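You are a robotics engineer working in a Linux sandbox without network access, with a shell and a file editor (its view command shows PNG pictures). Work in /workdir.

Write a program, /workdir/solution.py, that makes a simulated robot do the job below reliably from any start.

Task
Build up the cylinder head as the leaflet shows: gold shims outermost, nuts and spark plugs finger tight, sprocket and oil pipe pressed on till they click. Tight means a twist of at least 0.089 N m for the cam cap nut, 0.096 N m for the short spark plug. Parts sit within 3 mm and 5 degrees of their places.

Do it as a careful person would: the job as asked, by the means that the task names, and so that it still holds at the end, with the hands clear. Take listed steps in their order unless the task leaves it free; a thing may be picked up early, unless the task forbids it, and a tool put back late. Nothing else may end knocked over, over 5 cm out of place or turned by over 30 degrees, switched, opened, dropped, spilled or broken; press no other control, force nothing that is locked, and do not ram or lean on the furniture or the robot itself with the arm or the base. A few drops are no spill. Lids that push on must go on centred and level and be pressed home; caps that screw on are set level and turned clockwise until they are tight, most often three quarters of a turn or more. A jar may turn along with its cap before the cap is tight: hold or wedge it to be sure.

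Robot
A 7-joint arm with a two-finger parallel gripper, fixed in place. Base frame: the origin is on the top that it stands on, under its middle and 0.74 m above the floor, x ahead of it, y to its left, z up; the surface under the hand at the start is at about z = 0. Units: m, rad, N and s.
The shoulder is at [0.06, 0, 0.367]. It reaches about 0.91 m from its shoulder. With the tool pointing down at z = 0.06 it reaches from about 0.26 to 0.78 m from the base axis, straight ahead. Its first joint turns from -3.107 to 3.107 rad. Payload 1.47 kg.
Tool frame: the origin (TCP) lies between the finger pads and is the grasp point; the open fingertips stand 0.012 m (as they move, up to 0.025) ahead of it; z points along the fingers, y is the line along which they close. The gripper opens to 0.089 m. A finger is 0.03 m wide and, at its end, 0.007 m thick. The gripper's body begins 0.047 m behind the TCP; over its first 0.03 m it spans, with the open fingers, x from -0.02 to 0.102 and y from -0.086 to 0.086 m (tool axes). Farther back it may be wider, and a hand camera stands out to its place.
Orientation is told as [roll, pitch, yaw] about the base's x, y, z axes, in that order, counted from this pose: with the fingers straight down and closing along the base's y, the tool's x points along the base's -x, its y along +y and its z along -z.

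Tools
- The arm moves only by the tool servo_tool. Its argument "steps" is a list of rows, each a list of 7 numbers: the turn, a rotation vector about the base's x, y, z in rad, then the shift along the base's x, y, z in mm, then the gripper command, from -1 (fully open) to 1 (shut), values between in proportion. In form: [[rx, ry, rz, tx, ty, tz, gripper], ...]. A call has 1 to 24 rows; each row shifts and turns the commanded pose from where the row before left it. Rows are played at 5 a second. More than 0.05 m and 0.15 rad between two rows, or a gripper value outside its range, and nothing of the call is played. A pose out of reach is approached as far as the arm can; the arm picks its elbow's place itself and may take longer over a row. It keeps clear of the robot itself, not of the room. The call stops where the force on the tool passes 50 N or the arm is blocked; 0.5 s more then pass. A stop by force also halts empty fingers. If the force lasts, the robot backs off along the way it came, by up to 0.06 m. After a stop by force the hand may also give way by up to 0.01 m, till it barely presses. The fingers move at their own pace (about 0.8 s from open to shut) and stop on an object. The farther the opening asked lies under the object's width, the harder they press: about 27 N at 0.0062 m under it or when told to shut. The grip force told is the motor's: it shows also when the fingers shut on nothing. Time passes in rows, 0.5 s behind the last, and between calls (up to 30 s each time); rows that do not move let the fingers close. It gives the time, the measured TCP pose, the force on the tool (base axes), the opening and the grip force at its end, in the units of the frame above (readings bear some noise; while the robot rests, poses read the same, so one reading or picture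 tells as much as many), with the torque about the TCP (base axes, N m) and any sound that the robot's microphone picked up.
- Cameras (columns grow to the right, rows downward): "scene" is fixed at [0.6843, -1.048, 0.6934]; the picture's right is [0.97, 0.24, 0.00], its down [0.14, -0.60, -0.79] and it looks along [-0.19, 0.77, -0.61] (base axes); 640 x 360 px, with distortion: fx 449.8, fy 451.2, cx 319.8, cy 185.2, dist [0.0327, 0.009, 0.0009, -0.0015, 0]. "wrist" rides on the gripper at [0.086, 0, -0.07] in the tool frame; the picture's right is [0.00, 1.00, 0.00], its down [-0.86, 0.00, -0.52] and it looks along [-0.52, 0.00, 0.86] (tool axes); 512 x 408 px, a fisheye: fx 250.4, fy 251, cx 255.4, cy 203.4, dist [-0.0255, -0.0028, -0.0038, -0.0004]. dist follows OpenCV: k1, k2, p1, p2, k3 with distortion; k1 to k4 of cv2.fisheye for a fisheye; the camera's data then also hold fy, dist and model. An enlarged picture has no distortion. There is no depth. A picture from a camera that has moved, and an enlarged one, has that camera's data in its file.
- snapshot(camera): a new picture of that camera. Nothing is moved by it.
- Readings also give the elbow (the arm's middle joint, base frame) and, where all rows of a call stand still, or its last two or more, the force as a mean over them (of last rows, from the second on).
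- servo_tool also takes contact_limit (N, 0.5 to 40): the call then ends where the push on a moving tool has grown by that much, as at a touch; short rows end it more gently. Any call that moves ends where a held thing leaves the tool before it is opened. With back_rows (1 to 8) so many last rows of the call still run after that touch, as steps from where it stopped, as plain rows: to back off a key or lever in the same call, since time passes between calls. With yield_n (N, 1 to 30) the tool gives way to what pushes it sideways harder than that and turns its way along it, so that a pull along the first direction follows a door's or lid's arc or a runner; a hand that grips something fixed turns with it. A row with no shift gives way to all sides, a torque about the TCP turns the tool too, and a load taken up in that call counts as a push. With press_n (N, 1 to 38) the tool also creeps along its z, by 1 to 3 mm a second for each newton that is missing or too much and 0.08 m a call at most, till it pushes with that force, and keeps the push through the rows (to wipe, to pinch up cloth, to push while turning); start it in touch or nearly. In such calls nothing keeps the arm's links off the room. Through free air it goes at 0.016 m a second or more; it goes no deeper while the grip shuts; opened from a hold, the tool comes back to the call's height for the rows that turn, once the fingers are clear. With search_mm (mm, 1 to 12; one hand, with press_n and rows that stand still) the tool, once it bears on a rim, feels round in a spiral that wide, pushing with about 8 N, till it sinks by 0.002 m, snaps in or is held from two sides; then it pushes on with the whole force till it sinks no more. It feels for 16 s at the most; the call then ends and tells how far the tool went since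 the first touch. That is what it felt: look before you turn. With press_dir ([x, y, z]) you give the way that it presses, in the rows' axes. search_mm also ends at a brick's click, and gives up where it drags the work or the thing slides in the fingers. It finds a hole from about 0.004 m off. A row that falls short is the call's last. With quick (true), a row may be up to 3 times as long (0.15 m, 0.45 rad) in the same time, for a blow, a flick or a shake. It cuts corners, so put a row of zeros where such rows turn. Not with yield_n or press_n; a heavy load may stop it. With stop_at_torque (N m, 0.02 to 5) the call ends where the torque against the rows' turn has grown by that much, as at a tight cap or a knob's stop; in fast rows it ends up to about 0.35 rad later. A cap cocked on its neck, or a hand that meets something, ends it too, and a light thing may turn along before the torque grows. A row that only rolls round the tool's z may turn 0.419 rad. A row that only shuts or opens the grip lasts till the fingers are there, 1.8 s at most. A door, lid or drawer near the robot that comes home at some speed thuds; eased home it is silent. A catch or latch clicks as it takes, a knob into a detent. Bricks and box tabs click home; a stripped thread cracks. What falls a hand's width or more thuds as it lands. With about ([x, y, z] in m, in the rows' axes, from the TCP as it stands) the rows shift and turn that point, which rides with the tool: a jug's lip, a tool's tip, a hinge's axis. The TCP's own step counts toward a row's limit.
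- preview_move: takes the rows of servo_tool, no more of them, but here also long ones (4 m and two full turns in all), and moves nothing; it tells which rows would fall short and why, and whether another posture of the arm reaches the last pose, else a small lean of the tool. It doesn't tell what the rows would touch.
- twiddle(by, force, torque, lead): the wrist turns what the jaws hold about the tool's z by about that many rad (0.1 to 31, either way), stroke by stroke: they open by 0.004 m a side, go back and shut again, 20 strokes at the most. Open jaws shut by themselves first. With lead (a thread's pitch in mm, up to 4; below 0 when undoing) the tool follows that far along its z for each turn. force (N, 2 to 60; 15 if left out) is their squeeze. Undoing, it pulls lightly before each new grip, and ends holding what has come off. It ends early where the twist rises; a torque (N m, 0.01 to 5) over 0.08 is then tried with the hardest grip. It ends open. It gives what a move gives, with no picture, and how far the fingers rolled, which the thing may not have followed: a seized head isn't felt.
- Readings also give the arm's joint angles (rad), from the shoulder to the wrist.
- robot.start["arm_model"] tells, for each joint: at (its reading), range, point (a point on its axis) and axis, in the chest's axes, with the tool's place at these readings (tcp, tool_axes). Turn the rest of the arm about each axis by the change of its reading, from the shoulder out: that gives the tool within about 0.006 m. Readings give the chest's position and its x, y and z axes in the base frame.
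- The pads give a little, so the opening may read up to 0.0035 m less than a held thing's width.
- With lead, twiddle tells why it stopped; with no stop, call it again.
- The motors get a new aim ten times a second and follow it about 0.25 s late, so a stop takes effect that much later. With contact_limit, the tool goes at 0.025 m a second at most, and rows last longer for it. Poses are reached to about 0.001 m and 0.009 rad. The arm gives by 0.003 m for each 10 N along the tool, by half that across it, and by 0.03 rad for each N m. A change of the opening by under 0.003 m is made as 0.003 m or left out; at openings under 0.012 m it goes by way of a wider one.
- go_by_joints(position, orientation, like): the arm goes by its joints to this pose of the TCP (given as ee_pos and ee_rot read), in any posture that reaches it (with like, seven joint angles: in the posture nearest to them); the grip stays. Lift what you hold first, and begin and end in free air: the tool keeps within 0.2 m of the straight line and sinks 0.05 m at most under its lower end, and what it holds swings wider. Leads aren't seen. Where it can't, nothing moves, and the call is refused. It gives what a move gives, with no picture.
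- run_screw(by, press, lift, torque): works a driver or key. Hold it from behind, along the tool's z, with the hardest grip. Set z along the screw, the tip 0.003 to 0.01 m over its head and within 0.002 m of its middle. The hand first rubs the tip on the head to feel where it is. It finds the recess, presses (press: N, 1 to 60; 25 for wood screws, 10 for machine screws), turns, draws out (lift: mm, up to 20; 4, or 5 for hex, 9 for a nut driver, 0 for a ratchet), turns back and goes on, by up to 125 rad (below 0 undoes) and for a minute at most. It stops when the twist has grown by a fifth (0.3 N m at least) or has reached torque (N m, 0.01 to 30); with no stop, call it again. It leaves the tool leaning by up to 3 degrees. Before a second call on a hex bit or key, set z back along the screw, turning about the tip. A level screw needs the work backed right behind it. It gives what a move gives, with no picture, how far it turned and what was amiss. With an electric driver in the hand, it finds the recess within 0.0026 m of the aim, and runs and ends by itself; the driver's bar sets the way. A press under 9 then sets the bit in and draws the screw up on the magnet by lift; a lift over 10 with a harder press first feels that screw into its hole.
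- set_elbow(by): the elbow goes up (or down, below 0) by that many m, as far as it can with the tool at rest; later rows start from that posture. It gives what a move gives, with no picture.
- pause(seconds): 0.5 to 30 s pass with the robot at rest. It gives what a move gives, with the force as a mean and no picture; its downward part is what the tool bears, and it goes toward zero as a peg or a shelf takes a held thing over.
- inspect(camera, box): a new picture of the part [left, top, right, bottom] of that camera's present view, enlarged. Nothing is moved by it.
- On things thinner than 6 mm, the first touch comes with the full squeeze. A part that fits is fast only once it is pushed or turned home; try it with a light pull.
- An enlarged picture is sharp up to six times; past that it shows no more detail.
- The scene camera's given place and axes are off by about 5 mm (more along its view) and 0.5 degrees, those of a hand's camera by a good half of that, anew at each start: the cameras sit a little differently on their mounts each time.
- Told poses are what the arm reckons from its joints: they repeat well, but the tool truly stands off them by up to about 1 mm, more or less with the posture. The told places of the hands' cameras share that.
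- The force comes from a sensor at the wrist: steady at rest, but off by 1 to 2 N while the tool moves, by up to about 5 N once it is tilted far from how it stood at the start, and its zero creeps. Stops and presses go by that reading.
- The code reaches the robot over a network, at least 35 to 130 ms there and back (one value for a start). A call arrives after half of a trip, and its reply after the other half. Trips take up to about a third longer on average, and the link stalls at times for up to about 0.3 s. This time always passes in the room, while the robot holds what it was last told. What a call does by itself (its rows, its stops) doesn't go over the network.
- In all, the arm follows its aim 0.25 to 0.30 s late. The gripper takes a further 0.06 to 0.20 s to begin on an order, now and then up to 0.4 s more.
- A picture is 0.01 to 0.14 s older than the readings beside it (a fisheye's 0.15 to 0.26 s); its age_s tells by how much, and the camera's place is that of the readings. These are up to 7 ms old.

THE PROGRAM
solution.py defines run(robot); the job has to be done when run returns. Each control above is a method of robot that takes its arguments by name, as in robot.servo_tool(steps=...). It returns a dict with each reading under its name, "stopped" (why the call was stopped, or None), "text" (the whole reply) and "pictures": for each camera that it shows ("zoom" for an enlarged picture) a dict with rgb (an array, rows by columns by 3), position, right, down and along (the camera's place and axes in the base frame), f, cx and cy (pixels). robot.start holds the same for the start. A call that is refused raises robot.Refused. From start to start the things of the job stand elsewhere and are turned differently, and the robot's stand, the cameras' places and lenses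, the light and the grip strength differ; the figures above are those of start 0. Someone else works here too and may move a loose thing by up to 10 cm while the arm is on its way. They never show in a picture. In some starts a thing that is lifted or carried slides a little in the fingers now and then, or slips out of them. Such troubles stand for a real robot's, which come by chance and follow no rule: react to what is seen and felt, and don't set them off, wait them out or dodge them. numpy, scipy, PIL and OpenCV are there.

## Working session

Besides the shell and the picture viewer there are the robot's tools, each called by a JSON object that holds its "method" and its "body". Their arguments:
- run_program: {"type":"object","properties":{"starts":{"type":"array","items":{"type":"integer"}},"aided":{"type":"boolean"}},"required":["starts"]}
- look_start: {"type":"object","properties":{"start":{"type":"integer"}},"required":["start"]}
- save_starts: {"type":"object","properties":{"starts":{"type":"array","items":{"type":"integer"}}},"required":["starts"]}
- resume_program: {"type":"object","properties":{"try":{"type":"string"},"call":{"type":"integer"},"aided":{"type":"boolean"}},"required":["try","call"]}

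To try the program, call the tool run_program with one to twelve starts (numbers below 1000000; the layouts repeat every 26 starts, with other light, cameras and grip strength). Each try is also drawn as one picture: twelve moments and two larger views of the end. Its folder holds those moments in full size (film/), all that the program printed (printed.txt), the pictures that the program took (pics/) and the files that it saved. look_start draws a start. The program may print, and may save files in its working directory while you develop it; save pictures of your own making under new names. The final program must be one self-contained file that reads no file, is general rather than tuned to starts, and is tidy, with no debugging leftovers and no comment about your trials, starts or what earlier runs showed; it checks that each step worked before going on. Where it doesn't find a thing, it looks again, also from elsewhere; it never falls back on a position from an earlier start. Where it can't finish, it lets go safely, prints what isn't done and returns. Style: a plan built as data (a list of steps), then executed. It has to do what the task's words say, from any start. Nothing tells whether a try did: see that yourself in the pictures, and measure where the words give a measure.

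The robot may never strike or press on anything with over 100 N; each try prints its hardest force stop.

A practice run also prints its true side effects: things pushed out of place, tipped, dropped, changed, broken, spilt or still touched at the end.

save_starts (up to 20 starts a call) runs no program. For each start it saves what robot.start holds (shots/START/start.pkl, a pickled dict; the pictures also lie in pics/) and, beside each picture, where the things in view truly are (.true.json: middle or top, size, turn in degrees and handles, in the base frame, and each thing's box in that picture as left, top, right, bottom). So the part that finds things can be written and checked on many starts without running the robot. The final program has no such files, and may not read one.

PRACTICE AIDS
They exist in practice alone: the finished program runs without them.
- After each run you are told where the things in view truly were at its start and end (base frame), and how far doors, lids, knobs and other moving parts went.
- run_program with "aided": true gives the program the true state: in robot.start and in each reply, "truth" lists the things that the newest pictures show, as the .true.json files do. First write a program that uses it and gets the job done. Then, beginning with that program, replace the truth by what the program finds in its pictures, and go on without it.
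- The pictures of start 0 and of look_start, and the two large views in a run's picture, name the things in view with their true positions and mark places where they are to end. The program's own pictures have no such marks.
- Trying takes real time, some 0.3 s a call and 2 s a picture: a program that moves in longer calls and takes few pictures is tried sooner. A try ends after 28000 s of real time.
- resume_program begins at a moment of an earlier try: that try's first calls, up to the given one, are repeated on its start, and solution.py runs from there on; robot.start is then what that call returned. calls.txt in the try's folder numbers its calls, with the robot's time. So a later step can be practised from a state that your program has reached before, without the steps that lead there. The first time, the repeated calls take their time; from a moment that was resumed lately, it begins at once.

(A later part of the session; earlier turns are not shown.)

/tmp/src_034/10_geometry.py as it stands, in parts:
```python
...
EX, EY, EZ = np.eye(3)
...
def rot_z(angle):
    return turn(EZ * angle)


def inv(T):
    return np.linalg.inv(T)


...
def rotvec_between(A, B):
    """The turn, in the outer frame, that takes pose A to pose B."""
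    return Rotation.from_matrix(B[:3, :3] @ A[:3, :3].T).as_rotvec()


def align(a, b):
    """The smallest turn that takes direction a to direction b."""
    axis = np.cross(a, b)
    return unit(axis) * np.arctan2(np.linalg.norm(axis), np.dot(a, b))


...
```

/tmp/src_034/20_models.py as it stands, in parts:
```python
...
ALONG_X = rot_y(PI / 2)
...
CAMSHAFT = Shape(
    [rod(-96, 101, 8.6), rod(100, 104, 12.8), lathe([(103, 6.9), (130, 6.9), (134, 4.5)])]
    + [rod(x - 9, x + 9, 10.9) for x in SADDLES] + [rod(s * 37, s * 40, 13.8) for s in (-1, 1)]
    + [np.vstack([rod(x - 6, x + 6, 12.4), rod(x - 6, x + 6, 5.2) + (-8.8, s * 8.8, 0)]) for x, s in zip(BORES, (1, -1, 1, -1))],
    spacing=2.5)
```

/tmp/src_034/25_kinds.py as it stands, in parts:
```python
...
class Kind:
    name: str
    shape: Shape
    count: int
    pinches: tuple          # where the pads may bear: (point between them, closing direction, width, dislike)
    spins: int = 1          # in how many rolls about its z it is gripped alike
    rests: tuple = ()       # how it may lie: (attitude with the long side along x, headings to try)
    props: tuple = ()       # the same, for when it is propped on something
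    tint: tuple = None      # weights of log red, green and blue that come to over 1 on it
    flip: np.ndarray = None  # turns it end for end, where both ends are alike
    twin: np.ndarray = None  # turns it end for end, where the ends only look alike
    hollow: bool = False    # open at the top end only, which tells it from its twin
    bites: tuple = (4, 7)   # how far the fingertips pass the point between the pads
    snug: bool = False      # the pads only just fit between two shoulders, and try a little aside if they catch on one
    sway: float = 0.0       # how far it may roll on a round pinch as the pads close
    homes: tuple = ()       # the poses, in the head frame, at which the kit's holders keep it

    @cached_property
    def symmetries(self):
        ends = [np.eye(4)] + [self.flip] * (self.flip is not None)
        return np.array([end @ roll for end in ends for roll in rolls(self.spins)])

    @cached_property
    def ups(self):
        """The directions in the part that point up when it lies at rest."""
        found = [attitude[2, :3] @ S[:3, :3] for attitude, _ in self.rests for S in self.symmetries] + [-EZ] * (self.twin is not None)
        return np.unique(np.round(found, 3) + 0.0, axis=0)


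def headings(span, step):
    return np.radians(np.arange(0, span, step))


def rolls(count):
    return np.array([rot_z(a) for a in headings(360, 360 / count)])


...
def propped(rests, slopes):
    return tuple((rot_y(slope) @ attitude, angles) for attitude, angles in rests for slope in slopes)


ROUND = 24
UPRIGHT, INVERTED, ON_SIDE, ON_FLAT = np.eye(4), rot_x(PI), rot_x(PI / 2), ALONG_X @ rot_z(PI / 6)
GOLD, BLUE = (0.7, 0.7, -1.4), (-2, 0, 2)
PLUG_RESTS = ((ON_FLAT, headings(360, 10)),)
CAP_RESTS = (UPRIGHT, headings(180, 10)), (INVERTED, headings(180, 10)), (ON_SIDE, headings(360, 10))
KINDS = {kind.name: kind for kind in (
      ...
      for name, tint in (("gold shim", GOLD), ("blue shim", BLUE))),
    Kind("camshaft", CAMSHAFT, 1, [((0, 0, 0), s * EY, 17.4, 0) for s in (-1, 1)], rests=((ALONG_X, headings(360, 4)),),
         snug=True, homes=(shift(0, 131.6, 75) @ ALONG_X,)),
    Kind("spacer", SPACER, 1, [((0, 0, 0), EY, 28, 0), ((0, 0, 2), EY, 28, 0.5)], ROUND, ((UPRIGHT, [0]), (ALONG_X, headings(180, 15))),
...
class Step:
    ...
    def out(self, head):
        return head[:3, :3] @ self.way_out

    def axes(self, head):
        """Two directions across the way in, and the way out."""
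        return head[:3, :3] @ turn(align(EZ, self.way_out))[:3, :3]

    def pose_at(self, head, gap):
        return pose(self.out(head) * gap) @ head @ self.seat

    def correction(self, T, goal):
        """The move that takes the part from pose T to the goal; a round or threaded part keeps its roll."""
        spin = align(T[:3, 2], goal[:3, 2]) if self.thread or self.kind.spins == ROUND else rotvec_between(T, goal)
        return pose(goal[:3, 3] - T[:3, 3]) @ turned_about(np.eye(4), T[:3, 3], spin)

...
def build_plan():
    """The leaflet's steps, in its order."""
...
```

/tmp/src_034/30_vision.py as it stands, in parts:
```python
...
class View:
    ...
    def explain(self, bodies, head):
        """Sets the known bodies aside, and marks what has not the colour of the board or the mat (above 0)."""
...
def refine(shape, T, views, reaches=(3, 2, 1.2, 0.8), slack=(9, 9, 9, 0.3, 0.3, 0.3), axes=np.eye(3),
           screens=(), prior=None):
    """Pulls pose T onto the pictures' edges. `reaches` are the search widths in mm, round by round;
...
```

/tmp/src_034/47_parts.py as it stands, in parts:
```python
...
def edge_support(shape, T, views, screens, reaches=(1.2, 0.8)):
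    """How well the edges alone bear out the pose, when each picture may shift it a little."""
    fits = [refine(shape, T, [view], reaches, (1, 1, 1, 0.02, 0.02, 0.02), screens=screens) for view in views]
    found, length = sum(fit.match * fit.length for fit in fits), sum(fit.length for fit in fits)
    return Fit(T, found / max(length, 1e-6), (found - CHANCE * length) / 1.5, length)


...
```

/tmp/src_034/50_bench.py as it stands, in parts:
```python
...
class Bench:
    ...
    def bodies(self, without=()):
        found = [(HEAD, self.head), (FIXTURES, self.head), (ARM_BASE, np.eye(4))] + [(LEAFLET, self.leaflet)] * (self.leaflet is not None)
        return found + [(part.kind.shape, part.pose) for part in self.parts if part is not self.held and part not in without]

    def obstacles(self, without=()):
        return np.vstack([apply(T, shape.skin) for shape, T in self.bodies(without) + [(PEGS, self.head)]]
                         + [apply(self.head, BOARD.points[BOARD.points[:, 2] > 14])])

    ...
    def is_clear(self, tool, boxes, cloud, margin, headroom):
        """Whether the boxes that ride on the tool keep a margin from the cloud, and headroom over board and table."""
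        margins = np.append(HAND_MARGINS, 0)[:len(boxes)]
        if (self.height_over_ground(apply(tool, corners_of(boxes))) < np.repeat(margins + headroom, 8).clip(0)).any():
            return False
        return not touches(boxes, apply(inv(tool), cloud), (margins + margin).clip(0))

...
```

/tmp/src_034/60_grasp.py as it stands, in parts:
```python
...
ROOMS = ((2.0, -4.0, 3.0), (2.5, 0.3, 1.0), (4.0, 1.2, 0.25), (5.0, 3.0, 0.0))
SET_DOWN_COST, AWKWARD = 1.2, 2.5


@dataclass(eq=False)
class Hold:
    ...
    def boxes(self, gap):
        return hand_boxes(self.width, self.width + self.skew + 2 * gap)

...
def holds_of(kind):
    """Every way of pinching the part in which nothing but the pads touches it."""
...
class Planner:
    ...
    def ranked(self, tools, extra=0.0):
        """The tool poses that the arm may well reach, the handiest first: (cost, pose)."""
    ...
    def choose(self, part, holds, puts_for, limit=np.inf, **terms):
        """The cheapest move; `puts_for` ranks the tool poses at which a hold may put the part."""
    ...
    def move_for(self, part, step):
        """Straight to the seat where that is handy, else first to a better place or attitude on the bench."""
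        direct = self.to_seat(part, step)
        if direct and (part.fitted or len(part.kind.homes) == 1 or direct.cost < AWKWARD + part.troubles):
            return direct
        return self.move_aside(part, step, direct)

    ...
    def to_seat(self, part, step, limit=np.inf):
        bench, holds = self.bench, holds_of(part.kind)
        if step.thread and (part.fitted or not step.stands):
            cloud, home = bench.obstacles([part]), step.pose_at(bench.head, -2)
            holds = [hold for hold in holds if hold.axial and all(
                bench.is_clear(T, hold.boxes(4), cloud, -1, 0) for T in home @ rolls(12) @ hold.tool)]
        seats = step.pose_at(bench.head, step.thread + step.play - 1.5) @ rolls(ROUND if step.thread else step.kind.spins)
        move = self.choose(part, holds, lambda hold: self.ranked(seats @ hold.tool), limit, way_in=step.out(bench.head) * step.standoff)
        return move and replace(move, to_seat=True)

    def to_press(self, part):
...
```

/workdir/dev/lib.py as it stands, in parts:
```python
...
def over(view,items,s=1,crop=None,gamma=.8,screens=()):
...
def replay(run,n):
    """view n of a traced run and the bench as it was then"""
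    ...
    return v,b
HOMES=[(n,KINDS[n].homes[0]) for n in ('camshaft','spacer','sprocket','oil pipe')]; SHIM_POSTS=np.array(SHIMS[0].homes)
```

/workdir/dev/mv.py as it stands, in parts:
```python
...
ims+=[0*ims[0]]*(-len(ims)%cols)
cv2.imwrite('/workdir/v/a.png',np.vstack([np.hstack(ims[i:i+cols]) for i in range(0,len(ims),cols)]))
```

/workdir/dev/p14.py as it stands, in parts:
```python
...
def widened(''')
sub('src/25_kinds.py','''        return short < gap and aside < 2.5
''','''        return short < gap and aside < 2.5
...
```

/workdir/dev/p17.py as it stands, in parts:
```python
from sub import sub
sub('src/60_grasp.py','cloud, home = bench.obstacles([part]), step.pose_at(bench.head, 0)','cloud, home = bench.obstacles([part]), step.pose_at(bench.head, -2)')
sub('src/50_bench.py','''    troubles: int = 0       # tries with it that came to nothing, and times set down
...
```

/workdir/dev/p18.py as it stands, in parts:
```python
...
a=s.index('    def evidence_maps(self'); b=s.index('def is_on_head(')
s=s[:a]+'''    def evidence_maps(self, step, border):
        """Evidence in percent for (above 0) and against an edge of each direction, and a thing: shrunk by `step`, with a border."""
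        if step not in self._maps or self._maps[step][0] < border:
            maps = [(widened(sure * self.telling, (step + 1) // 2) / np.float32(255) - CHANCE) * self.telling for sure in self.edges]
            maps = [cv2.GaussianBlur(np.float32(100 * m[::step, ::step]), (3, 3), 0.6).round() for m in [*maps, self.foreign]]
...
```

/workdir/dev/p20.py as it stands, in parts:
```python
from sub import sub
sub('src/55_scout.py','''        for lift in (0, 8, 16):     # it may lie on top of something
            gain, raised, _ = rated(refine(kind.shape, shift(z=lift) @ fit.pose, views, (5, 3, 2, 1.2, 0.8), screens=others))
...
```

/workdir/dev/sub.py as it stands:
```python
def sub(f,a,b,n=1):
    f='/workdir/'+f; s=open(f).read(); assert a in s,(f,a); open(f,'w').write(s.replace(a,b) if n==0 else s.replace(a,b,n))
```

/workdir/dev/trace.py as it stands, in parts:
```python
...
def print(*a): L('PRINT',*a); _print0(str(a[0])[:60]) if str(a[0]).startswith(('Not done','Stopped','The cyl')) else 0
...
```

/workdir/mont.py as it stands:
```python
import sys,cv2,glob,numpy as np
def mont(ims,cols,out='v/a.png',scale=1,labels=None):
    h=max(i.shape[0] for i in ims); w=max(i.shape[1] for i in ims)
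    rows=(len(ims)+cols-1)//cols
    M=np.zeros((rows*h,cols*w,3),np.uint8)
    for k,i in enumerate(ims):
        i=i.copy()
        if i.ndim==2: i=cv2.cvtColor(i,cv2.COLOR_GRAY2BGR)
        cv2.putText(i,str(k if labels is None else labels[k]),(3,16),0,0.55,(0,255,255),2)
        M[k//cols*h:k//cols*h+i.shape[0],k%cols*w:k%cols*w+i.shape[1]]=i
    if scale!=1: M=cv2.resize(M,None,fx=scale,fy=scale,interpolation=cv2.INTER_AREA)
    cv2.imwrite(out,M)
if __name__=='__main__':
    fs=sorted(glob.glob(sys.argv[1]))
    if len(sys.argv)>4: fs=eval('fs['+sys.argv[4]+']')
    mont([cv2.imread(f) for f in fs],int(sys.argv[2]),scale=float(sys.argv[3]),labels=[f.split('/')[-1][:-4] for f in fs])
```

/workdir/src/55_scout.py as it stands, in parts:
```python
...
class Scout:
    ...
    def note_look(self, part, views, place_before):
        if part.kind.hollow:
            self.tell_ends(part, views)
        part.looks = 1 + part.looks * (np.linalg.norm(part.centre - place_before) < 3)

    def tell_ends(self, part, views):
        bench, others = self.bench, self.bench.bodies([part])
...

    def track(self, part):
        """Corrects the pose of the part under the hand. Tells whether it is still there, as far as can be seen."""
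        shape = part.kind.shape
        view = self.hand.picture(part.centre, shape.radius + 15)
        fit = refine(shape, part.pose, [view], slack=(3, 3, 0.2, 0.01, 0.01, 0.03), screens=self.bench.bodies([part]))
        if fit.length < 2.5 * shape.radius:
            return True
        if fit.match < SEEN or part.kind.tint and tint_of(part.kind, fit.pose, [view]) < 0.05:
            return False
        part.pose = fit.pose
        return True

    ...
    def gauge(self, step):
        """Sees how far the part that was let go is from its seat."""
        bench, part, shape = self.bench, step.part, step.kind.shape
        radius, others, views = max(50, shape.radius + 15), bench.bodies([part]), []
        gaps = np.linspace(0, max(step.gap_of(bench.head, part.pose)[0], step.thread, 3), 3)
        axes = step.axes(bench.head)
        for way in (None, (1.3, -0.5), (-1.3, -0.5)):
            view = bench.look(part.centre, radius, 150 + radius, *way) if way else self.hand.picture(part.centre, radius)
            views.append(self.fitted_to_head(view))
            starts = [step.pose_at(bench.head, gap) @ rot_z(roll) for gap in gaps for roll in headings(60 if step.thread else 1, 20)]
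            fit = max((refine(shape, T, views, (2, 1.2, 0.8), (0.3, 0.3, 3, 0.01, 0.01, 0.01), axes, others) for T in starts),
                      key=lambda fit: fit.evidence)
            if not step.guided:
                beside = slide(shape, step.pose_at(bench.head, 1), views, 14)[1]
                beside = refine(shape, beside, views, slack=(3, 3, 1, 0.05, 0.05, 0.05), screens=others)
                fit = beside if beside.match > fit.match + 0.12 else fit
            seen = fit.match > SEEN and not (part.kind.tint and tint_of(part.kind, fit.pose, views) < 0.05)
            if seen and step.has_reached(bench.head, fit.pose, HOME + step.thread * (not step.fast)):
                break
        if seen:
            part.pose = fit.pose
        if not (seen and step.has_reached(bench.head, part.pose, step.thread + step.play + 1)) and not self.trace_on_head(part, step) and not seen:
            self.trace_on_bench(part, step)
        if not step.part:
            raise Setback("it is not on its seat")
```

```bash
cd /workdir; cat src/30_vision.py; cat dev/trace.py | cut -c1-260
```

```text
# ---------------------------------------------------------------- pictures and fitting shapes to their edges

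CHANCE = 0.4    # a match no better than this tells nothing


class View:
    """One picture with its camera. A hand camera's known mounting error is taken out."""

    def __init__(self, picture, mounting=np.eye(4)):
        u, _, vt = np.linalg.svd(np.column_stack([picture[k] for k in ("right", "down", "along")]))
        self.told = pose(np.asarray(picture["position"]) * 1000, u @ vt)
        self.camera = self.told @ mounting
        self.fingers = []
        self.focal = np.array([picture["f"], picture.get("fy", picture["f"])])
        self.middle = np.array([picture["cx"], picture["cy"]])
        self.distortion = picture.get("dist")
        self.rgb = np.ascontiguousarray(picture["rgb"])
        self.size = np.array(self.rgb.shape[1::-1])
        tone = cv2.GaussianBlur(np.log(self.rgb.astype(np.float32) + 20), (0, 0), 0.8)
        self.slopes = [cv2.Sobel(tone, cv2.CV_32F, dx, 1 - dx, scale=1 / 8) for dx in (1, 0)]
        self.free = self.telling = np.ones(self.rgb.shape[:2], np.uint8)
        self.foreign = np.zeros(self.rgb.shape[:2], np.float32)
        self._maps = {}

    @property
    def eye(self):
        return self.camera[:3, 3]

    def project(self, points):
        local = (points - self.eye) @ self.camera[:3, :3]
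        xy = local[..., :2] / np.maximum(local[..., 2:], 1.0)
        if self.distortion is not None:
            r2 = (xy ** 2).sum(-1, keepdims=True).clip(0, 2)
            xy = xy * (1 + self.distortion[0] * r2 + self.distortion[1] * r2 ** 2)
        return xy * self.focal + self.middle

    def shows(self, pixels, border=2):
        return ((pixels >= border) & (pixels <= self.size - 1 - border)).all(-1)

    def scale_at(self, point):
        """Pixels per mm."""
        return self.focal[0] / max((point - self.eye) @ self.camera[:3, 2], 1.0)

    def ray(self, pixel):
        return self.camera[:3, :3] @ np.append((pixel - self.middle) / self.focal, 1)

    def sample(self, image, pixels):
        pixels = pixels.astype(np.float32)
        return cv2.remap(image, pixels[..., 0], pixels[..., 1], cv2.INTER_LINEAR)

    def contrast(self, pixels, normals):
        """The colour step across the given normals, less the step along them."""
        gx, gy = (self.sample(slope, pixels) for slope in self.slopes)
        nx, ny = normals[:, None, :1], normals[:, None, 1:]
        return np.linalg.norm(gx * nx + gy * ny, axis=-1) - 1.5 * np.linalg.norm(gx * ny - gy * nx, axis=-1)

    @cached_property
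    def edges(self):
        """For each of 12 directions, how surely an edge runs through each pixel."""
        gx, gy = self.slopes
        xx, xy, yy = ((a * b).sum(-1) for a, b in ((gx, gx), (gx, gy), (gy, gy)))
        maps = []
        for a in np.arange(12) * PI / 12:
            c, s = np.float32(np.cos(a)), np.float32(np.sin(a))
            across = np.sqrt(np.abs(c * c * xx + 2 * c * s * xy + s * s * yy))
            along = np.sqrt(np.abs(xx + yy - across ** 2))
            maps.append(edge_certainty(across - 1.5 * along - 0.5 * cv2.blur(across, (9, 9))))
        return (255 * np.array(maps)).astype(np.uint8)

    def mask(self, bodies, rim=0):
        """1 where the bodies show, and for `rim` pixels around them."""
        mask = np.zeros(self.rgb.shape[:2], np.uint8)
        for shape, T in bodies:
            for hull in shape.hulls:
                points = apply(T, hull.points)
                ahead = (points - self.eye) @ self.camera[:3, 2] - 20
                if ahead.min() < 0 < ahead.max():
                    i, j = np.nonzero(np.outer(ahead > 0, ahead < 0))
                    points = np.vstack([points[ahead > 0], points[i] + (points[j] - points[i]) * (ahead[i] / (ahead[i] - ahead[j]))[:, None]])
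                if ahead.max() > 0:
                    cv2.fillConvexPoly(mask, cv2.convexHull(self.project(points).astype(np.int32)), 1)
        return widened(mask, rim)

    def explain(self, bodies, head):
        """Sets the known bodies aside, and marks what has not the colour of the board or the mat (above 0)."""
        self._maps = {}
        scale = self.focal[0] / np.linalg.norm(self.eye * EZ / self.camera[2, 2])
        self.free = 1 - self.mask([*bodies, *self.fingers], round(1.5 * scale))
        rgb = cv2.GaussianBlur(self.rgb, (0, 0), max(1.0, 0.4 * scale)).astype(np.float32)
        tone = np.log(rgb + 8)
        hue, readable = tone[..., ::2] - tone[..., 1:2], (self.free > 0) & (rgb.max(-1) < 245)
        plate, board, table = (self.mask([(shape, head)]) for shape in (NAME_PLATE, BOARD, MAT))
        away, seam = np.full(board.shape, np.inf, np.float32), plate.copy()
        for area in (plate, board & (1 - plate), table & (1 - board)):
            seam |= widened(area, round(2 * scale)) & widened(1 - area, round(3 * scale))
            if (readable & (area > 0)).sum() > 200 * scale ** 2:
                off = np.linalg.norm(hue - np.median(hue[readable & (area > 0)], axis=0), axis=-1)
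                away = np.where(widened(area, round(2 * scale)), np.minimum(away, off), away)
        self.foreign = np.clip((away - 0.11) / 0.1, np.float32(0.5) * widened(plate, round(2 * scale)) - 0.5, 0.5) * (readable & np.isfinite(away))
        near_thing = widened(cv2.blur(self.foreign, (5, 5)), round(2 * scale)) > 0.2
        self.telling = self.free * ((widened(table, round(2 * scale)) > seam) | near_thing)

    def explain_head(self, bodies, head):
        """The same for things that lie on the head: of it and its parts only the edges and labels are set aside."""
        self.explain(bodies, head)
        scale = self.scale_at(apply(head, HEAD.centre))
        built = [(HEAD, head)] + [(shape, T) for shape, T in bodies if is_on_head(apply(T, shape.centre), head)]
        known = self.mask([(LABELS, head), *self.fingers], round(scale))
        for shape, T in built:
            _, pixels, normals = outline(shape, T, self, [body for body in built if body[1] is not T])
            along = normals[:, ::-1] * (0.5, -0.5) * shape.spacing * scale
            cv2.polylines(known, np.stack([pixels - along, pixels + along], 1).round().astype(np.int32), False, 1, round(1.6 * scale))
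        self.telling = self.telling | (self.mask(built, round(1.5 * scale)) > known)
        self.free = self.free | (self.mask(built[:1], round(1.5 * scale)) > self.mask(built[1:], round(scale)))

    def evidence_maps(self, step, border):
        """Evidence in percent for (above 0) and against an edge of each direction, and a thing: shrunk by `step`, with a border."""
        if step not in self._maps or self._maps[step][0] < border:
            maps = [(widened(sure * self.telling, (step + 1) // 2) / np.float32(255) - CHANCE) * self.telling for sure in self.edges]
            maps = [cv2.GaussianBlur(np.float32(100 * m[::step, ::step]), (3, 3), 0.6).round() for m in [*maps, self.foreign]]
            self._maps[step] = border, np.pad(np.int16(maps), ((0, 0), (border, border + 1), (border, border + 1)))
        widest, maps = self._maps[step]
        return maps[:, widest - border:border - widest or None, widest - border:border - widest or None]


def is_on_head(point, head, margin=35):
    """Whether the point lies over the head, or within the margin of it."""
    u, v, z = apply(inv(head), point)
    return z > LOW_DECK + 1 and abs(u) < 100 + margin and -87 - margin < v < 48 + margin


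def widened(image, pixels):
    return cv2.dilate(image, np.ones((2 * pixels + 1,) * 2))


def edge_certainty(contrast):
    return np.clip((contrast - 0.006) / 0.03, 0, 1)


def outline(shape, T, view, screens=()):
    """The shape's edge points that the view shows: their indices, pixels and normals in the picture."""
    index = shape.edges_seen_from(apply(inv(T), view.eye))
    points = apply(T, shape.points[index])
    pixels = view.project(points)
    keep = view.shows(pixels)
    for screen, S in [*screens, *view.fingers]:
        keep[keep] = ~screen.hides(apply(inv(S), points[keep]), apply(inv(S), view.eye))
    index, points, pixels = index[keep], points[keep], pixels[keep]
    along = unit(view.project(points + 0.1 * shape.tangents[index] @ T[:3, :3].T) - pixels)
    return index, pixels, along[:, ::-1] * (1, -1)


def edge_profiles(view, pixels, normals, reach):
    offsets = np.arange(-int(2 * reach) - 6, int(2 * reach) + 7) / 2
    contrast = view.contrast(pixels[:, None] + offsets[None, :, None] * normals[:, None], normals)
    crisp = contrast[:, 6:-6] - 0.5 * np.minimum(contrast[:, :-12], contrast[:, 12:]).clip(0)
    return offsets[6:-6], contrast[:, 5:-5], crisp


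def nearest_edges(view, pixels, normals, reach):
    """For each point, how far along its normal the likeliest edge lies, and how sure that edge is."""
    offsets, contrast, crisp = edge_profiles(view, pixels, normals, reach)
    before, here, after = contrast[:, :-2], contrast[:, 1:-1], contrast[:, 2:]
    sure = edge_certainty(crisp) * ((here >= before) & (here > after))
    liking = sure * np.abs(here) ** 0.3 * np.exp(-(offsets / reach) ** 2)
    at = np.arange(len(pixels)), liking.argmax(1)
    bend = np.minimum(before[at] - 2 * here[at] + after[at], -1e-6)
    return offsets[at[1]] + 0.25 * np.clip((before[at] - after[at]) / bend, -1, 1), sure[at]


@dataclass
class Fit:
    pose: np.ndarray
    match: float = 0.0      # the share of the expected edges that are there
    evidence: float = 0.0   # from edges and colour, in mm of edge
    length: float = 0.0     # of the edges that should show, mm


def judge(shape, T, views, screens=(), tolerance=0.45):
    found = length = evidence = 0.0
    for view in views:
        index, pixels, normals = outline(shape, T, view, screens)
        if len(index):
            scale = view.scale_at(apply(T, shape.centre))
            slack = max(1.2, tolerance * scale)
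            offset, sure = nearest_edges(view, pixels, normals, 1.5 * slack)
            sure = sure * np.exp(-(offset / slack) ** 4)
            found += sure @ shape.lengths[index]
            length += shape.lengths[index].sum()
            evidence += (sure - CHANCE) * view.sample(view.telling, pixels[None])[0] @ shape.lengths[index]
            if view.foreign.any():
                around = view.mask([(shape, T)], round(4 * scale)) > view.mask([(shape, T)], round(2 * scale))
                spill = view.foreign[around].clip(0).sum() / (around.sum() + 1)
                evidence += (view.sample(view.foreign, view.project(apply(T, shape.core))[None]).mean() - 4 * spill) * shape.girth
    return Fit(T, found / max(length, 1e-6), evidence / (len(views) + 0.5), length)


def refine(shape, T, views, reaches=(3, 2, 1.2, 0.8), slack=(9, 9, 9, 0.3, 0.3, 0.3), axes=np.eye(3),
           screens=(), prior=None):
    """Pulls pose T onto the pictures' edges. `reaches` are the search widths in mm, round by round;
    `slack` is how far the pose may be off `prior` along and about `axes`."""
    prior = T if prior is None else prior
    stiffness = np.kron(np.eye(2), axes.T) / np.array(slack)[:, None]
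    for reach in reaches:
        pairs = []
        for view in views:
            index, pixels, normals = outline(shape, T, view, screens)
            if len(index) > 5:
                scale = view.scale_at(apply(T, shape.centre))
                width = max(2.0, reach * scale)
                offset, sure = nearest_edges(view, pixels, normals, width)
                pairs.append((view, shape.points[index], pixels + offset[:, None] * normals, normals, sure, width))
        for _ in range(4):
            centre = apply(T, shape.centre)
            rows, errors = [stiffness], [stiffness @ np.r_[apply(prior, shape.centre) - centre, rotvec_between(T, prior)]]
            for view, local, target, normals, sure, width in pairs:
                points = apply(T, local)
                pixels = view.project(points)
                error = ((target - pixels) * normals).sum(1)
                slope = np.column_stack([((view.project(points + e) - pixels) * normals).sum(1) for e in 0.01 * np.eye(3)]) * 100
                weight = np.sqrt(sure / (1 + (3 * error / width) ** 2)) / width
                rows.append(np.column_stack([slope, np.cross(points - centre, slope)]) * weight[:, None])
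                errors.append(error * weight)
            step = np.linalg.lstsq(np.vstack(rows), np.concatenate(errors), rcond=None)[0]
            T = pose(step[:3]) @ turned_about(T, centre, step[3:])
    return judge(shape, T, views, screens, min(0.45, 0.6 * reaches[-1]))


def match_map(shape, T, views, moves, grain):
    """For each of the moves, the evidence (mm of edge) that the shape lies there."""
    centre = apply(T, shape.centre)
    score, seen = np.zeros(moves.shape[:2]), 0.5
    for view in views:
        index = shape.edges_seen_from(apply(inv(T), view.eye))
        length, index = shape.lengths[index].sum(), index[::1 + len(index) // (20 + 2 * int(shape.radius))]
        points, step = apply(T, shape.points[index]), max(1, round(grain * view.scale_at(centre)))
        pixels, offsets = view.project(points), (view.project(centre + moves) - view.project(centre)) / step
        along = view.project(points + 0.1 * shape.tangents[index] @ T[:3, :3].T) - pixels
        bins = np.round(np.arctan2(along[:, 1], along[:, 0]) / PI * 12 + 6).astype(int) % 12
        n = 8 * int(np.abs(offsets).max() / 8 + 1)
        maps = view.evidence_maps(step, 2 * n)
        for pixels, layers, weight in ((pixels, bins, length), (view.project(apply(T, shape.core)), -1, shape.girth)):
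            rows = np.column_stack([np.round(pixels / step) + n, np.zeros(len(pixels)) + layers]).astype(int)
            total = np.zeros((2 * n + 1, 2 * n + 1), np.int16)
            for x, y, k in rows[((rows[:, :2] >= 0) & (rows[:, :2] < np.array(maps.shape[:0:-1]) - 2 * n)).all(1)].tolist():
                total += maps[k, y:y + 2 * n + 1, x:x + 2 * n + 1]
            score += view.sample(np.float32(total), offsets + n) * weight / len(rows) / 100
        seen += view.shows(view.project(centre + moves))
    return score / seen


def slide(shape, T, views, reach, grain=1.0):
    """The best place for the shape when it slides level by up to `reach` mm: its evidence and the pose."""
    moves = grid((-reach, reach + 0.1), (-reach, reach + 0.1), 0, grain)
    score = match_map(shape, T, views, moves, grain)
    return score.max(), pose(moves.reshape(-1, 3)[score.argmax()]) @ T

# ---- development tracing (not part of the final program)
import os as _os, functools as _ft, traceback as _tb
_S=dict(f=None,fits=[],views=[],n=0,t=0.0,truth=[],depth=0,calls=0)
QUICK=globals().get('QUICK',False)
def _H(): return inv(_S['f'].bench.head) if _S['f'] else np.eye(4)
def _p(v): return '('+','.join('%.1f'%x for x in v)+')'
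def _at(part): return _p(apply(_H(),part.centre))+'z%.2f'%part.pose[2,2]
def _lean(T): return '%d/%d'%(np.degrees(np.arctan2(T[2,0],-T[2,2])),np.degrees(np.arcsin(T[2,1].clip(-1,1))))
def L(*a): log('%6.1f'%_S['t'],*a)
def _true(part,T=None):
    c=apply(part.pose if T is None else T,part.kind.shape.centre); key=part.kind.name.split()[-1]
    ts=[t for t in _S['truth'] or [] if t['name'].split()[-1]==key]
    if not ts: return ''
    t=min(ts,key=lambda t:np.linalg.norm(np.array(t['centre'])*1000-c))
    return ' TRUE-est%s t%s'%(_p(_H()[:3,:3]@(np.array(t['centre'])*1000-c)),t['tilt'])
_read0=Hand.read
def _read(s,r):
    try: _read0(s,r)
    finally: _read1(s,r)
def _read1(s,r):
    _S['t']=r.get('t',0)
    with open('joints.txt','a') as f: f.write('%.1f %s %s %s\n'%(_S['t'],_p(s.tool[:3,3]),' '.join('%.2f'%q for q in s.joints),r.get('elbow')))
    said=_said(s.text) if _S['f'] else []
    if said: L('   said',said,'at',_p(apply(_H(),s.tool[:3,3])),'F',_p(_H()[:3,:3]@s.force),'w%.1f'%s.opening)
Hand.read=_read
_refine0=refine
def refine(*a,**k):
    f=_refine0(*a,**k); _S['fits'].append((a[0],f)); return f
_es0=edge_support
def edge_support(*a,**k):
    f=_es0(*a,**k); _S.setdefault('es',[]).append(f); return f
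_pic0=Hand.picture
def _pic(s,p,r):
    v=_pic0(s,p,r); _S['views'].append(v); _S['n']+=1; v.n=_S['n']; b=_S['f'].bench
    with open('state.pkl','ab') as f: _pickle.dump(dict(n=v.n,told=v.told,focal=v.focal,middle=v.middle,mounting=s.mounting,opening=s.opening,head=b.head,leaflet=b.leaflet,joints=s.joints,tool=s.tool,truth=_S['truth'],
        parts=[(q.kind.name,q.pose,q.fitted,q.looks) for q in b.parts],held=b.parts.index(b.held) if b.held else None,in_hand=b.in_hand),f)
    return v
Hand.picture=_pic
def _draw(label,extra=()):
    b=_S['f'].bench; _os.makedirs('ov',exist_ok=True)
    for v in _S['views']:
        im=(255*(v.rgb[:,:,::-1]/255.)**.8).astype(np.uint8)
        items=list(extra)+([(b.held.kind.shape,v.tool@b.in_hand)] if b.held else [])
        for k,(shape,T) in enumerate(items):
            for q in outline(shape,T,v,[it for it in items if it[0] is not shape])[1]: cv2.circle(im,tuple(np.round(q*8).astype(int)),7,(255,0,255) if shape is HEAD else (0,0,255),-1,cv2.LINE_AA,3)
        cv2.putText(im,'%d %s'%(v.n,label),(4,16),0,.55,(0,255,255),1,cv2.LINE_AA)
        cv2.imwrite('ov/%03d_%s.jpg'%(v.n,label.split()[0]),im,[1,80])
    _S['views']=[]
def _wrap(cls,name):
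    def deco(after):
        orig=getattr(cls,name)
        def w(s,*a,**k):
            i=len(_S['fits']); b=_S['f'].bench; pre=dict(in_hand=b.in_hand,pose=a[0].pose if a and isinstance(a[0],Part) else None,t=_time.time()); r=None
            try: r=orig(s,*a,**k); return r
            finally:
                try: after(s,r,[f for f in _S['fits'][i:]],pre,*a,**k)
                except Exception: log(_tb.format_exc())
        setattr(cls,name,w); return after
    return deco
def _m(fits,head=False): return '/'.join('%.2f'%f.match for sh,f in fits if (sh is HEAD)==head)
def _dh(b,pre):
    c=b.held.kind.shape.centre
    return 'dhand%s %s'%(_p(apply(b.in_hand,c)-apply(pre['in_hand'],c)),_p(np.degrees(rotvec_between(pre['in_hand'],b.in_hand))))
@_wrap(Scout,'find_head')
def _(s,r,fits,pre): L('head',_p(s.bench.head[:3,3]),'%.1f'%np.degrees(heading_of(s.bench.head[:,0])),_m(fits,True)); _S['views']=[]
@_wrap(Scout,'take_stock')
def _(s,r,fits,pre,*a):
    L('stock',' '.join(p.kind.name[:4]+'(%d,%d,%d z%.1f)'%(*apply(_H(),p.centre),p.pose[2,2]) for p in s.bench.parts if not p.fitted and not p.looks),'shims',[p.kind.name[0] for p in s.bench.parts if p.kind in SHIMS],'%.0fs'%(_time.time()-pre['t']))
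    _draw('stock',[(p.kind.shape,p.pose) for p in s.bench.parts])
@_wrap(Scout,'examine')
def _(s,r,fits,pre,part):
    L('examine',part.kind.name,r,_at(part),'moved',_p(part.centre-apply(pre['pose'],part.kind.shape.centre)),'ev',' '.join('%.0f'%f.evidence for sh,f in fits[:6]),'es',' '.join('%.0f/%.2f'%(f.evidence,f.match) for f in _S.pop('es',[])[:6]),_true(part)); _draw(
@_wrap(Scout,'search_head')
def _(s,r,fits,pre,part):
    own=sorted([f for sh,f in fits if sh is part.kind.shape and f.length],key=lambda f:-f.evidence); g=part.kind.shape.girth
    L('SEARCH',part.kind.name,r,_at(part),'pics',_S['views'][0].n,' '.join('%.2f/%.2f'%(f.evidence/g,f.match)+_p(apply(_H()@f.pose,part.kind.shape.centre)) for f in own[:3]),_true(part),'%.0fs'%(_time.time()-pre['t']))
    _draw('search',[(part.kind.shape,part.pose if r else own[0].pose)])
@_wrap(Scout,'track')
def _(s,r,fits,pre,part):
    L('  track',r,_m(fits),'len%.0f'%fits[0][1].length,'moved',_p(_H()[:3,:3]@(apply(fits[0][1].pose,part.kind.shape.centre)-apply(pre['pose'],part.kind.shape.centre))),_true(part)); _draw('track',[(part.kind.shape,fits[0][1].pose)])
@_wrap(Scout,'sight_grip')
def _(s,r,fits,pre):
    b=s.bench; L('  grip w%.1f'%s.hand.opening,_m(fits),_dh(b,pre),_true(b.held,s.hand.tool@b.in_hand)); _draw('grip')
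@_wrap(Scout,'sight_seat')
def _(s,r,fits,pre,step):
    b=s.bench; h=fits[-1][1].pose; T=s.hand.tool@b.in_hand if r is None else r[1]; own=[f for f in fits if f[0] is not HEAD]
    slid=max(own[1:],key=lambda f:f[1].evidence)[1]; c=step.kind.shape.centre
    L('  seat %.2f/%.2f'%(own[0][1].match,slid.match),'slid',_p(s.hand.tool[:3,:3].T@(apply(slid.pose,c)-apply(own[0][1].pose,c))),_dh(b,pre),'head',_m(fits,True),_p(apply(_H(),h[:3,3])),'off',_p(apply(inv(h),apply(T,c))-apply(step.seat,c)),_true(b.held,T)); _
@_wrap(Scout,'gauge')
def _(s,r,fits,pre,step):
    own=[f for sh,f in fits if sh is step.kind.shape]
    L('  gauge views',len(_S['views']),'best %.2f'%max(f.match for f in own),'head',_m(fits,True),*(('gap %.1f aside %.1f'%step.gap_of(s.bench.head,step.part.pose),_true(step.part)) if step.part else ('LOST',))); _draw('gauge',[(HEAD,s.bench.head)]+([(step.kin
@_wrap(Planner,'move_aside')
def _(s,m,fits,pre,part,step,rival=None):
    if rival is None and m: L('ASIDE',step,_at(part),'c%.1f w%d'%(m.cost,m.hold.width),_lean(m.pick.tool),'to',_p(apply(_H(),m.put.tool[:3,3])))
@_wrap(Planner,'move_for')
def _(s,m,fits,pre,part,step):
    L('PLAN',step,_at(part),'NONE' if m is None else '%s c%.1f w%d %s o%d > %s o%d at %s'%('seat' if m.to_seat else 'DOWN',m.cost,m.hold.width,_lean(m.pick.tool),m.pick.opening,_lean(m.put.tool),m.put.opening,_p(apply(_H(),m.put.tool[:3,3]))),'%.0fs'%(_time.ti
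@_wrap(Fitter,'push_in')
def _(s,r,fits,pre,step,head): L('  push',r,'gap %.1f aside %.1f'%step.gap_of(head,s.hand.tool@s.bench.in_hand),'F',_p(_H()[:3,:3]@s.hand.force))
@_wrap(Fitter,'click')
def _(s,r,fits,pre,step): L('  click',r,'tool',_p(apply(_H(),s.hand.tool[:3,3])))
@_wrap(Fitter,'set_down')
def _(s,r,fits,pre,st,goal): L('  set down',_m(fits)); _draw('down')
def _q(q): return ' '.join('%.2f'%x for x in q)
_st0=Bench.unwind
def _st(s):
    q=s.hand.joints; t=_S['t']; L('  unwind',_q(q)); _st0(s); L('  unwound',_q(s.hand.joints),'%.1fs'%(_S['t']-t))
Bench.unwind=_st
_pl0=Bench.play
def _pl(s,legs):
    q=q0=s.hand.joints
    for k,leg in enumerate(legs or ()):
        if k: q=s.arm.raised(q)
        for T in leg: q=s.arm.servoed(q,T)
    try: _pl0(s,legs)
    finally:
        room=s.arm_room(s.hand.joints,s.obstacles())
        if np.abs(q-s.hand.joints).max()>0.3 or len(legs or ())>1 or room<20: L('  route',[len(l) for l in legs or ()],_q(q0),'pred',_q(q),'is',_q(s.hand.joints),'room %.0f'%room)
Bench.play=_pl
_fm0=Scout.forget_missing
def _fm(s,views):
    i=len(_S['fits']); n=len(s.bench.parts); _fm0(s,views)
    L('  verify',' '.join('%.2f'%(f.evidence/sh.girth) for sh,f in _S['fits'][i:] if f.length),'dropped',n-len(s.bench.parts))
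Scout.forget_missing=_fm
if QUICK:
    def _screw(s,step):
        s.hand.twiddle(2.2,TIGHT,LEAD); return True
    Fitter.screw=_screw
    _done0=Fitter.is_done; _g0=Scout.gauge
    Fitter.is_done=lambda s,step: bool(step.fast and step.part) if step.thread else _done0(s,step)
    def _g(s,step):
        fast=step.fast; step.fast=step.fast and not step.thread; _g0(s,step); step.fast=fast
    Scout.gauge=_g
_print0=print
def print(*a): L('PRINT',*a); _print0(str(a[0])[:60]) if str(a[0]).startswith(('Not done','Stopped','The cyl')) else 0
_init0=Fitter.__init__
class _Robot:
    def __init__(s,r): s._r=r
    def __getattr__(s,k):
        x=getattr(s._r,k)
        if k not in('inspect',): return x
        def f(**kw):
            r=x(**kw); _S['truth']=r.get('truth'); return r
        return f
def _init(s,robot): _init0(s,_Robot(robot)); _S['f']=s
Fitter.__init__=_init
_run0=run
def run(robot):
    log(_os.getcwd())
    try: _run0(robot)
    except Exception: log(_tb.format_exc()); _print0('DEV CRASH')
    finally: L('END real %.0fs'%(_time.time()-_T0))
```

```bash
cd /workdir/dev; cat > t60.py <<'E'
from lib import *
run='034_start7'
vs=[replay(run,n) for n in (82,83)]
b=vs[0][1]; views=[v for v,_ in vs]
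part=[p for p in b.parts if p.kind.name=='camshaft'][0]
others=b.bodies([part])
for v in views: v.explain(others,b.head)
T0=refine(CAMSHAFT,part.pose,views,(4,3,2,1.2,.8),(3,3,.3,.01,.01,.05),screens=others).pose
res=[]
for r in range(0,360,15):
    f=refine(CAMSHAFT,T0@rot_z(np.radians(r)),views,(2,1.2,.8),(3,3,1,.01,.01,.05),screens=others)
    e=edge_support(CAMSHAFT,f.pose,views,others)
    res.append((f.evidence,f.pose)); print(r,'%.0f %.2f'%(f.evidence,f.match),'%.0f %.2f'%(e.evidence,e.match),(inv(b.head)@f.pose)[:3,3].round(1))
T=max(res,key=lambda r:r[0])[1]
ims=[]
for v in views: ims+=[over(v,[],crop=(part.centre,125,700)),over(v,[(CAMSHAFT,T)],crop=(part.centre,125,700),screens=others)]
cv2.imwrite('/workdir/v/a.png',np.vstack([np.hstack(ims[:2]),np.hstack(ims[2:])]))
E
python3 t60.py
```

```text
0 239 0.47 123 0.47 [-5.3 85.6 27.9]
15 199 0.43 77 0.45 [-5.3 85.6 28. ]
30 180 0.41 56 0.43 [-5.4 85.6 28.2]
45 202 0.42 67 0.44 [-5.3 85.6 28. ]
60 186 0.42 72 0.44 [-5.3 85.6 27.9]
75 161 0.43 69 0.44 [-5.3 85.7 27.8]
90 135 0.43 74 0.44 [-5.3 85.6 28. ]
105 151 0.44 81 0.45 [-5.3 85.6 27.9]
120 135 0.44 88 0.45 [-5.2 85.6 28. ]
135 141 0.44 84 0.45 [-5.3 85.6 28. ]
150 163 0.44 78 0.45 [-5.3 85.6 27.9]
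165 192 0.44 89 0.45 [-5.3 85.6 28. ]
180 184 0.45 100 0.46 [-5.2 85.5 28.1]
195 181 0.44 90 0.45 [-5.3 85.6 28. ]
210 209 0.45 107 0.46 [-5.2 85.6 28.1]
225 208 0.45 100 0.46 [-5.2 85.6 28. ]
240 195 0.44 89 0.45 [-5.2 85.6 27.9]
255 197 0.44 82 0.45 [-5.2 85.5 28. ]
270 188 0.44 93 0.46 [-5.3 85.6 28. ]
285 187 0.44 80 0.45 [-5.2 85.6 28.1]
300 188 0.44 83 0.45 [-5.2 85.6 28. ]
315 214 0.46 118 0.47 [-5.3 85.6 28.2]
330 238 0.48 159 0.49 [-5.3 85.6 28. ]
345 261 0.48 158 0.49 [-5.3 85.6 27.9]
```

View /workdir/v/a.png

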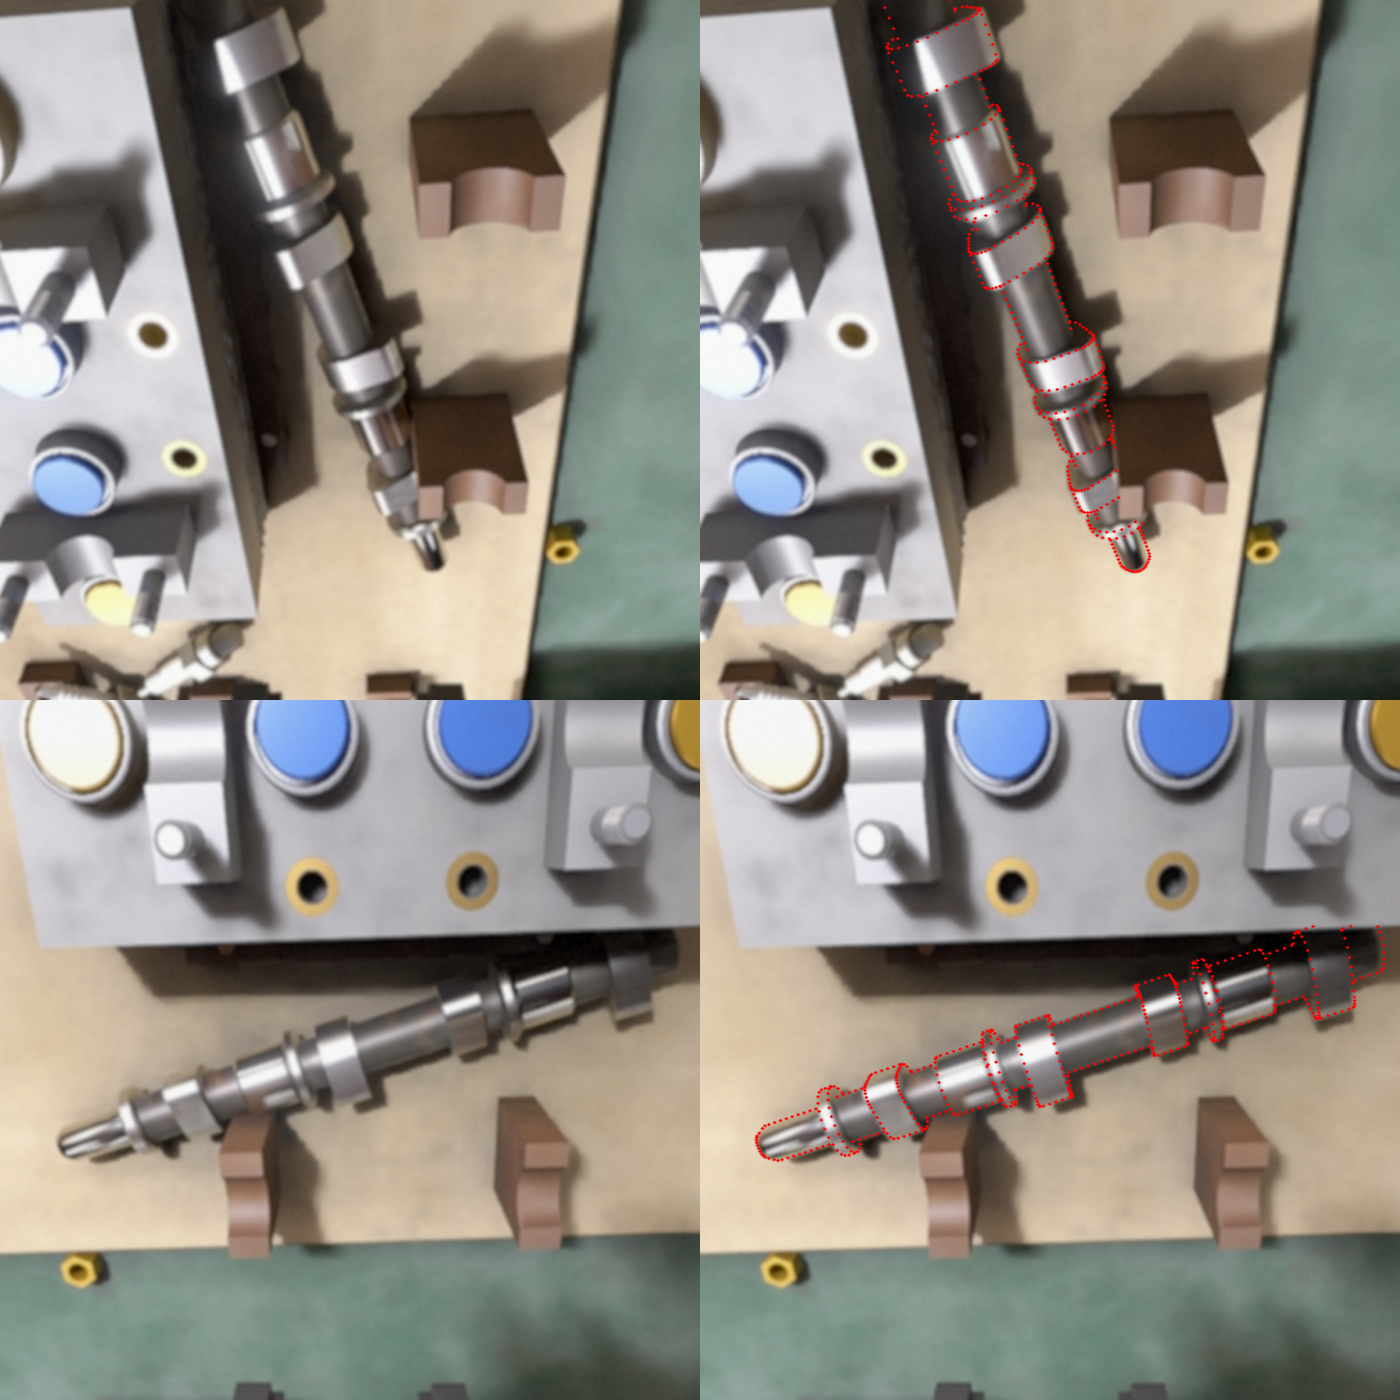

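```bash
cd /workdir/dev; cat sub.py; cat > p21.py <<'E'
from sub import sub
sub('src/60_grasp.py','''            cloud, home = bench.obstacles([part]), step.pose_at(bench.head, -2)
            holds = [hold for hold in holds if hold.axial and all(
                bench.is_clear(T, hold.boxes(4), cloud, -1, 0) for T in home @ rolls(12) @ hold.tool)]
        seats = step.pose_at(bench.head, step.thread + step.play - 1.5) @ rolls(ROUND if step.thread else step.kind.spins)
        move = self.choose(part, holds, lambda hold: self.ranked(seats @ hold.tool), limit, way_in=step.out(bench.head) * step.standoff)
        return move and replace(move, to_seat=True)
''','''            holds = next(filter(None, (self.holds_to_screw(part, step, spare) for spare in (2, 1, 0, -1.5))), [])
        angles = LOBES_CLEAR if part.kind.lobed else headings(360, 360 / (ROUND if step.thread else part.kind.spins))
        seats = step.pose_at(bench.head, step.thread + step.play - 1.5) @ np.array([rot_z(a) for a in angles])
        move = self.choose(part, holds, lambda hold: self.ranked(seats @ hold.tool, part.kind.lobed * 0.4 * angles ** 2), limit,
                           way_in=step.out(bench.head) * step.standoff)
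        return move and replace(move, to_seat=True)

    def holds_to_screw(self, part, step, spare):
        """The holds in which the fingers can turn the part home with so many mm to spare below them."""
        cloud, homes = self.bench.obstacles([part]), step.pose_at(self.bench.head, -spare) @ rolls(12)
        return [hold for hold in holds_of(part.kind)
                if hold.axial and all(self.bench.is_clear(T, hold.boxes(4), cloud, -1, 0) for T in homes @ hold.tool)]
''')
sub('src/60_grasp.py','''SET_DOWN_COST, AWKWARD = 1.2, 2.5
''','''SET_DOWN_COST, AWKWARD = 1.2, 2.5
LOBES_CLEAR = np.radians([*range(-90, 91, 15), 180])    # the rolls at which no lobe keeps the camshaft off its saddles
''')
sub('src/25_kinds.py','''    bites: tuple''','''    lobed: bool = False     # round, but for lobes that tell its roll
    bites: tuple''')
sub('src/25_kinds.py','''[((0, 0, 0), s * EY, 17.4, 0) for s in (-1, 1)], rests=((ALONG_X, headings(360, 4)),),
         snug=True, homes''','''[((0, 0, 0), roll[:3, 1], 17.4, 0) for roll in rolls(ROUND)], 1,
         CAMSHAFT_RESTS, propped(CAMSHAFT_RESTS, (-0.3, -0.15, 0.15, 0.3)), lobed=True, snug=True, homes''')
sub('src/25_kinds.py','''PLUG_RESTS = ((ON_FLAT, headings(360, 10)),)
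''','''PLUG_RESTS, CAMSHAFT_RESTS = ((ON_FLAT, headings(360, 10)),), ((ALONG_X, headings(360, 4)),)
''')
sub('src/25_kinds.py','''        spin = align(T[:3, 2], goal[:3, 2]) if self.thread or self.kind.spins == ROUND else rotvec_between(T, goal)
''','''        is_round = self.thread or self.kind.lobed or self.kind.spins == ROUND
        spin = align(T[:3, 2], goal[:3, 2]) if is_round else rotvec_between(T, goal)
''')
sub('src/55_scout.py','''            self.tell_ends(part, views)
        part.looks''','''            self.tell_ends(part, views)
        if part.kind.lobed:
            self.tell_roll(part, views)
        part.looks''')
sub('src/55_scout.py','''    def track(self, part):''','''    def tell_roll(self, part, views):
        shape, others = part.kind.shape, self.bench.bodies([part])
        part.pose = max(part.pose @ rolls(ROUND), key=lambda T: edge_support(shape, T, views, others).evidence)

    def track(self, part):''')
sub('src/55_scout.py','''        axes = step.axes(bench.head)
        for way in (None''','''        axes, angles = step.axes(bench.head), headings(360, 30) if part.kind.lobed else headings(60 if step.thread else 1, 20)
        for way in (None''')
sub('src/55_scout.py','''for roll in headings(60 if step.thread else 1, 20)]''','''for roll in angles]''')
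E
python3 p21.py
cat > t61.py <<'E'
from lib import *
import time
v,b=replay('034_start7',83)
plan=build_plan(); step=plan[8]
part=[p for p in b.parts if p.kind.name=='camshaft'][0]
T0=part.pose; pl=Planner(b)
print(len(holds_of(part.kind)))
def lean(T): return '%d/%d'%(np.degrees(np.arctan2(T[2,0],-T[2,2])),np.degrees(np.arcsin(T[2,1].clip(-1,1))))
def roll(T):
    S=inv(step.pose_at(b.head,0))@T; return np.degrees(np.arctan2(S[1,0],S[0,0]))
for r in range(-180,180,30):
    part.pose=T0@rot_z(np.radians(r)); t=time.time(); m=pl.to_seat(part,step)
    print(r,m and ('c%.1f'%m.cost,lean(m.pick.tool),m.pick.opening,lean(m.put.tool),m.put.opening,'%.0f'%roll(m.put.tool@m.in_hand)),'%.0fs'%(time.time()-t))
part.pose=b.head@part.kind.homes[0]; t=time.time(); m=pl.to_seat(part,step)
print('home',m and ('c%.1f'%m.cost,lean(m.pick.tool),m.pick.opening,lean(m.put.tool),m.put.opening,'%.0f'%roll(m.put.tool@m.in_hand)),'%.0fs'%(time.time()-t))
import glob
n=[int(f.split('/')[-1][:3]) for f in sorted(glob.glob('/workdir/runs/034_start15/ov/*examine*'))][-1]
v,b=replay('034_start15',n); pl=Planner(b); step=plan[13]
for part in [p for p in b.parts if p.kind.name=='nut' and not p.fitted]:
    print([[ (h.tool[2,3].round(1)) for h in pl.holds_to_screw(part,step,s)] for s in (2,1,0)]); m=pl.move_for(part,step); print(m.to_seat,m.cost)
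E
python3 t61.py
```

```text
def sub(f,a,b,n=1):
    f='/workdir/'+f; s=open(f).read(); assert a in s,(f,a); open(f,'w').write(s.replace(a,b) if n==0 else s.replace(a,b,n))
156
-180 None 0s
-150 None 0s
-120 None 0s
-90 None 0s
-60 None 0s
-30 None 0s
0 None 0s
30 None 0s
60 None 0s
90 None 0s
120 None 0s
150 None 0s
home ('c0.0', '0/0', 27.4, '0/0', 27.4, '-0') 0s
[[], [np.float64(31.0), np.float64(31.0)], [np.float64(31.0), np.float64(31.0)]]
True 0.06065782524656209
[[], [np.float64(31.0), np.float64(31.0)], [np.float64(31.0), np.float64(31.0)]]
True 0.06075519515052495
```

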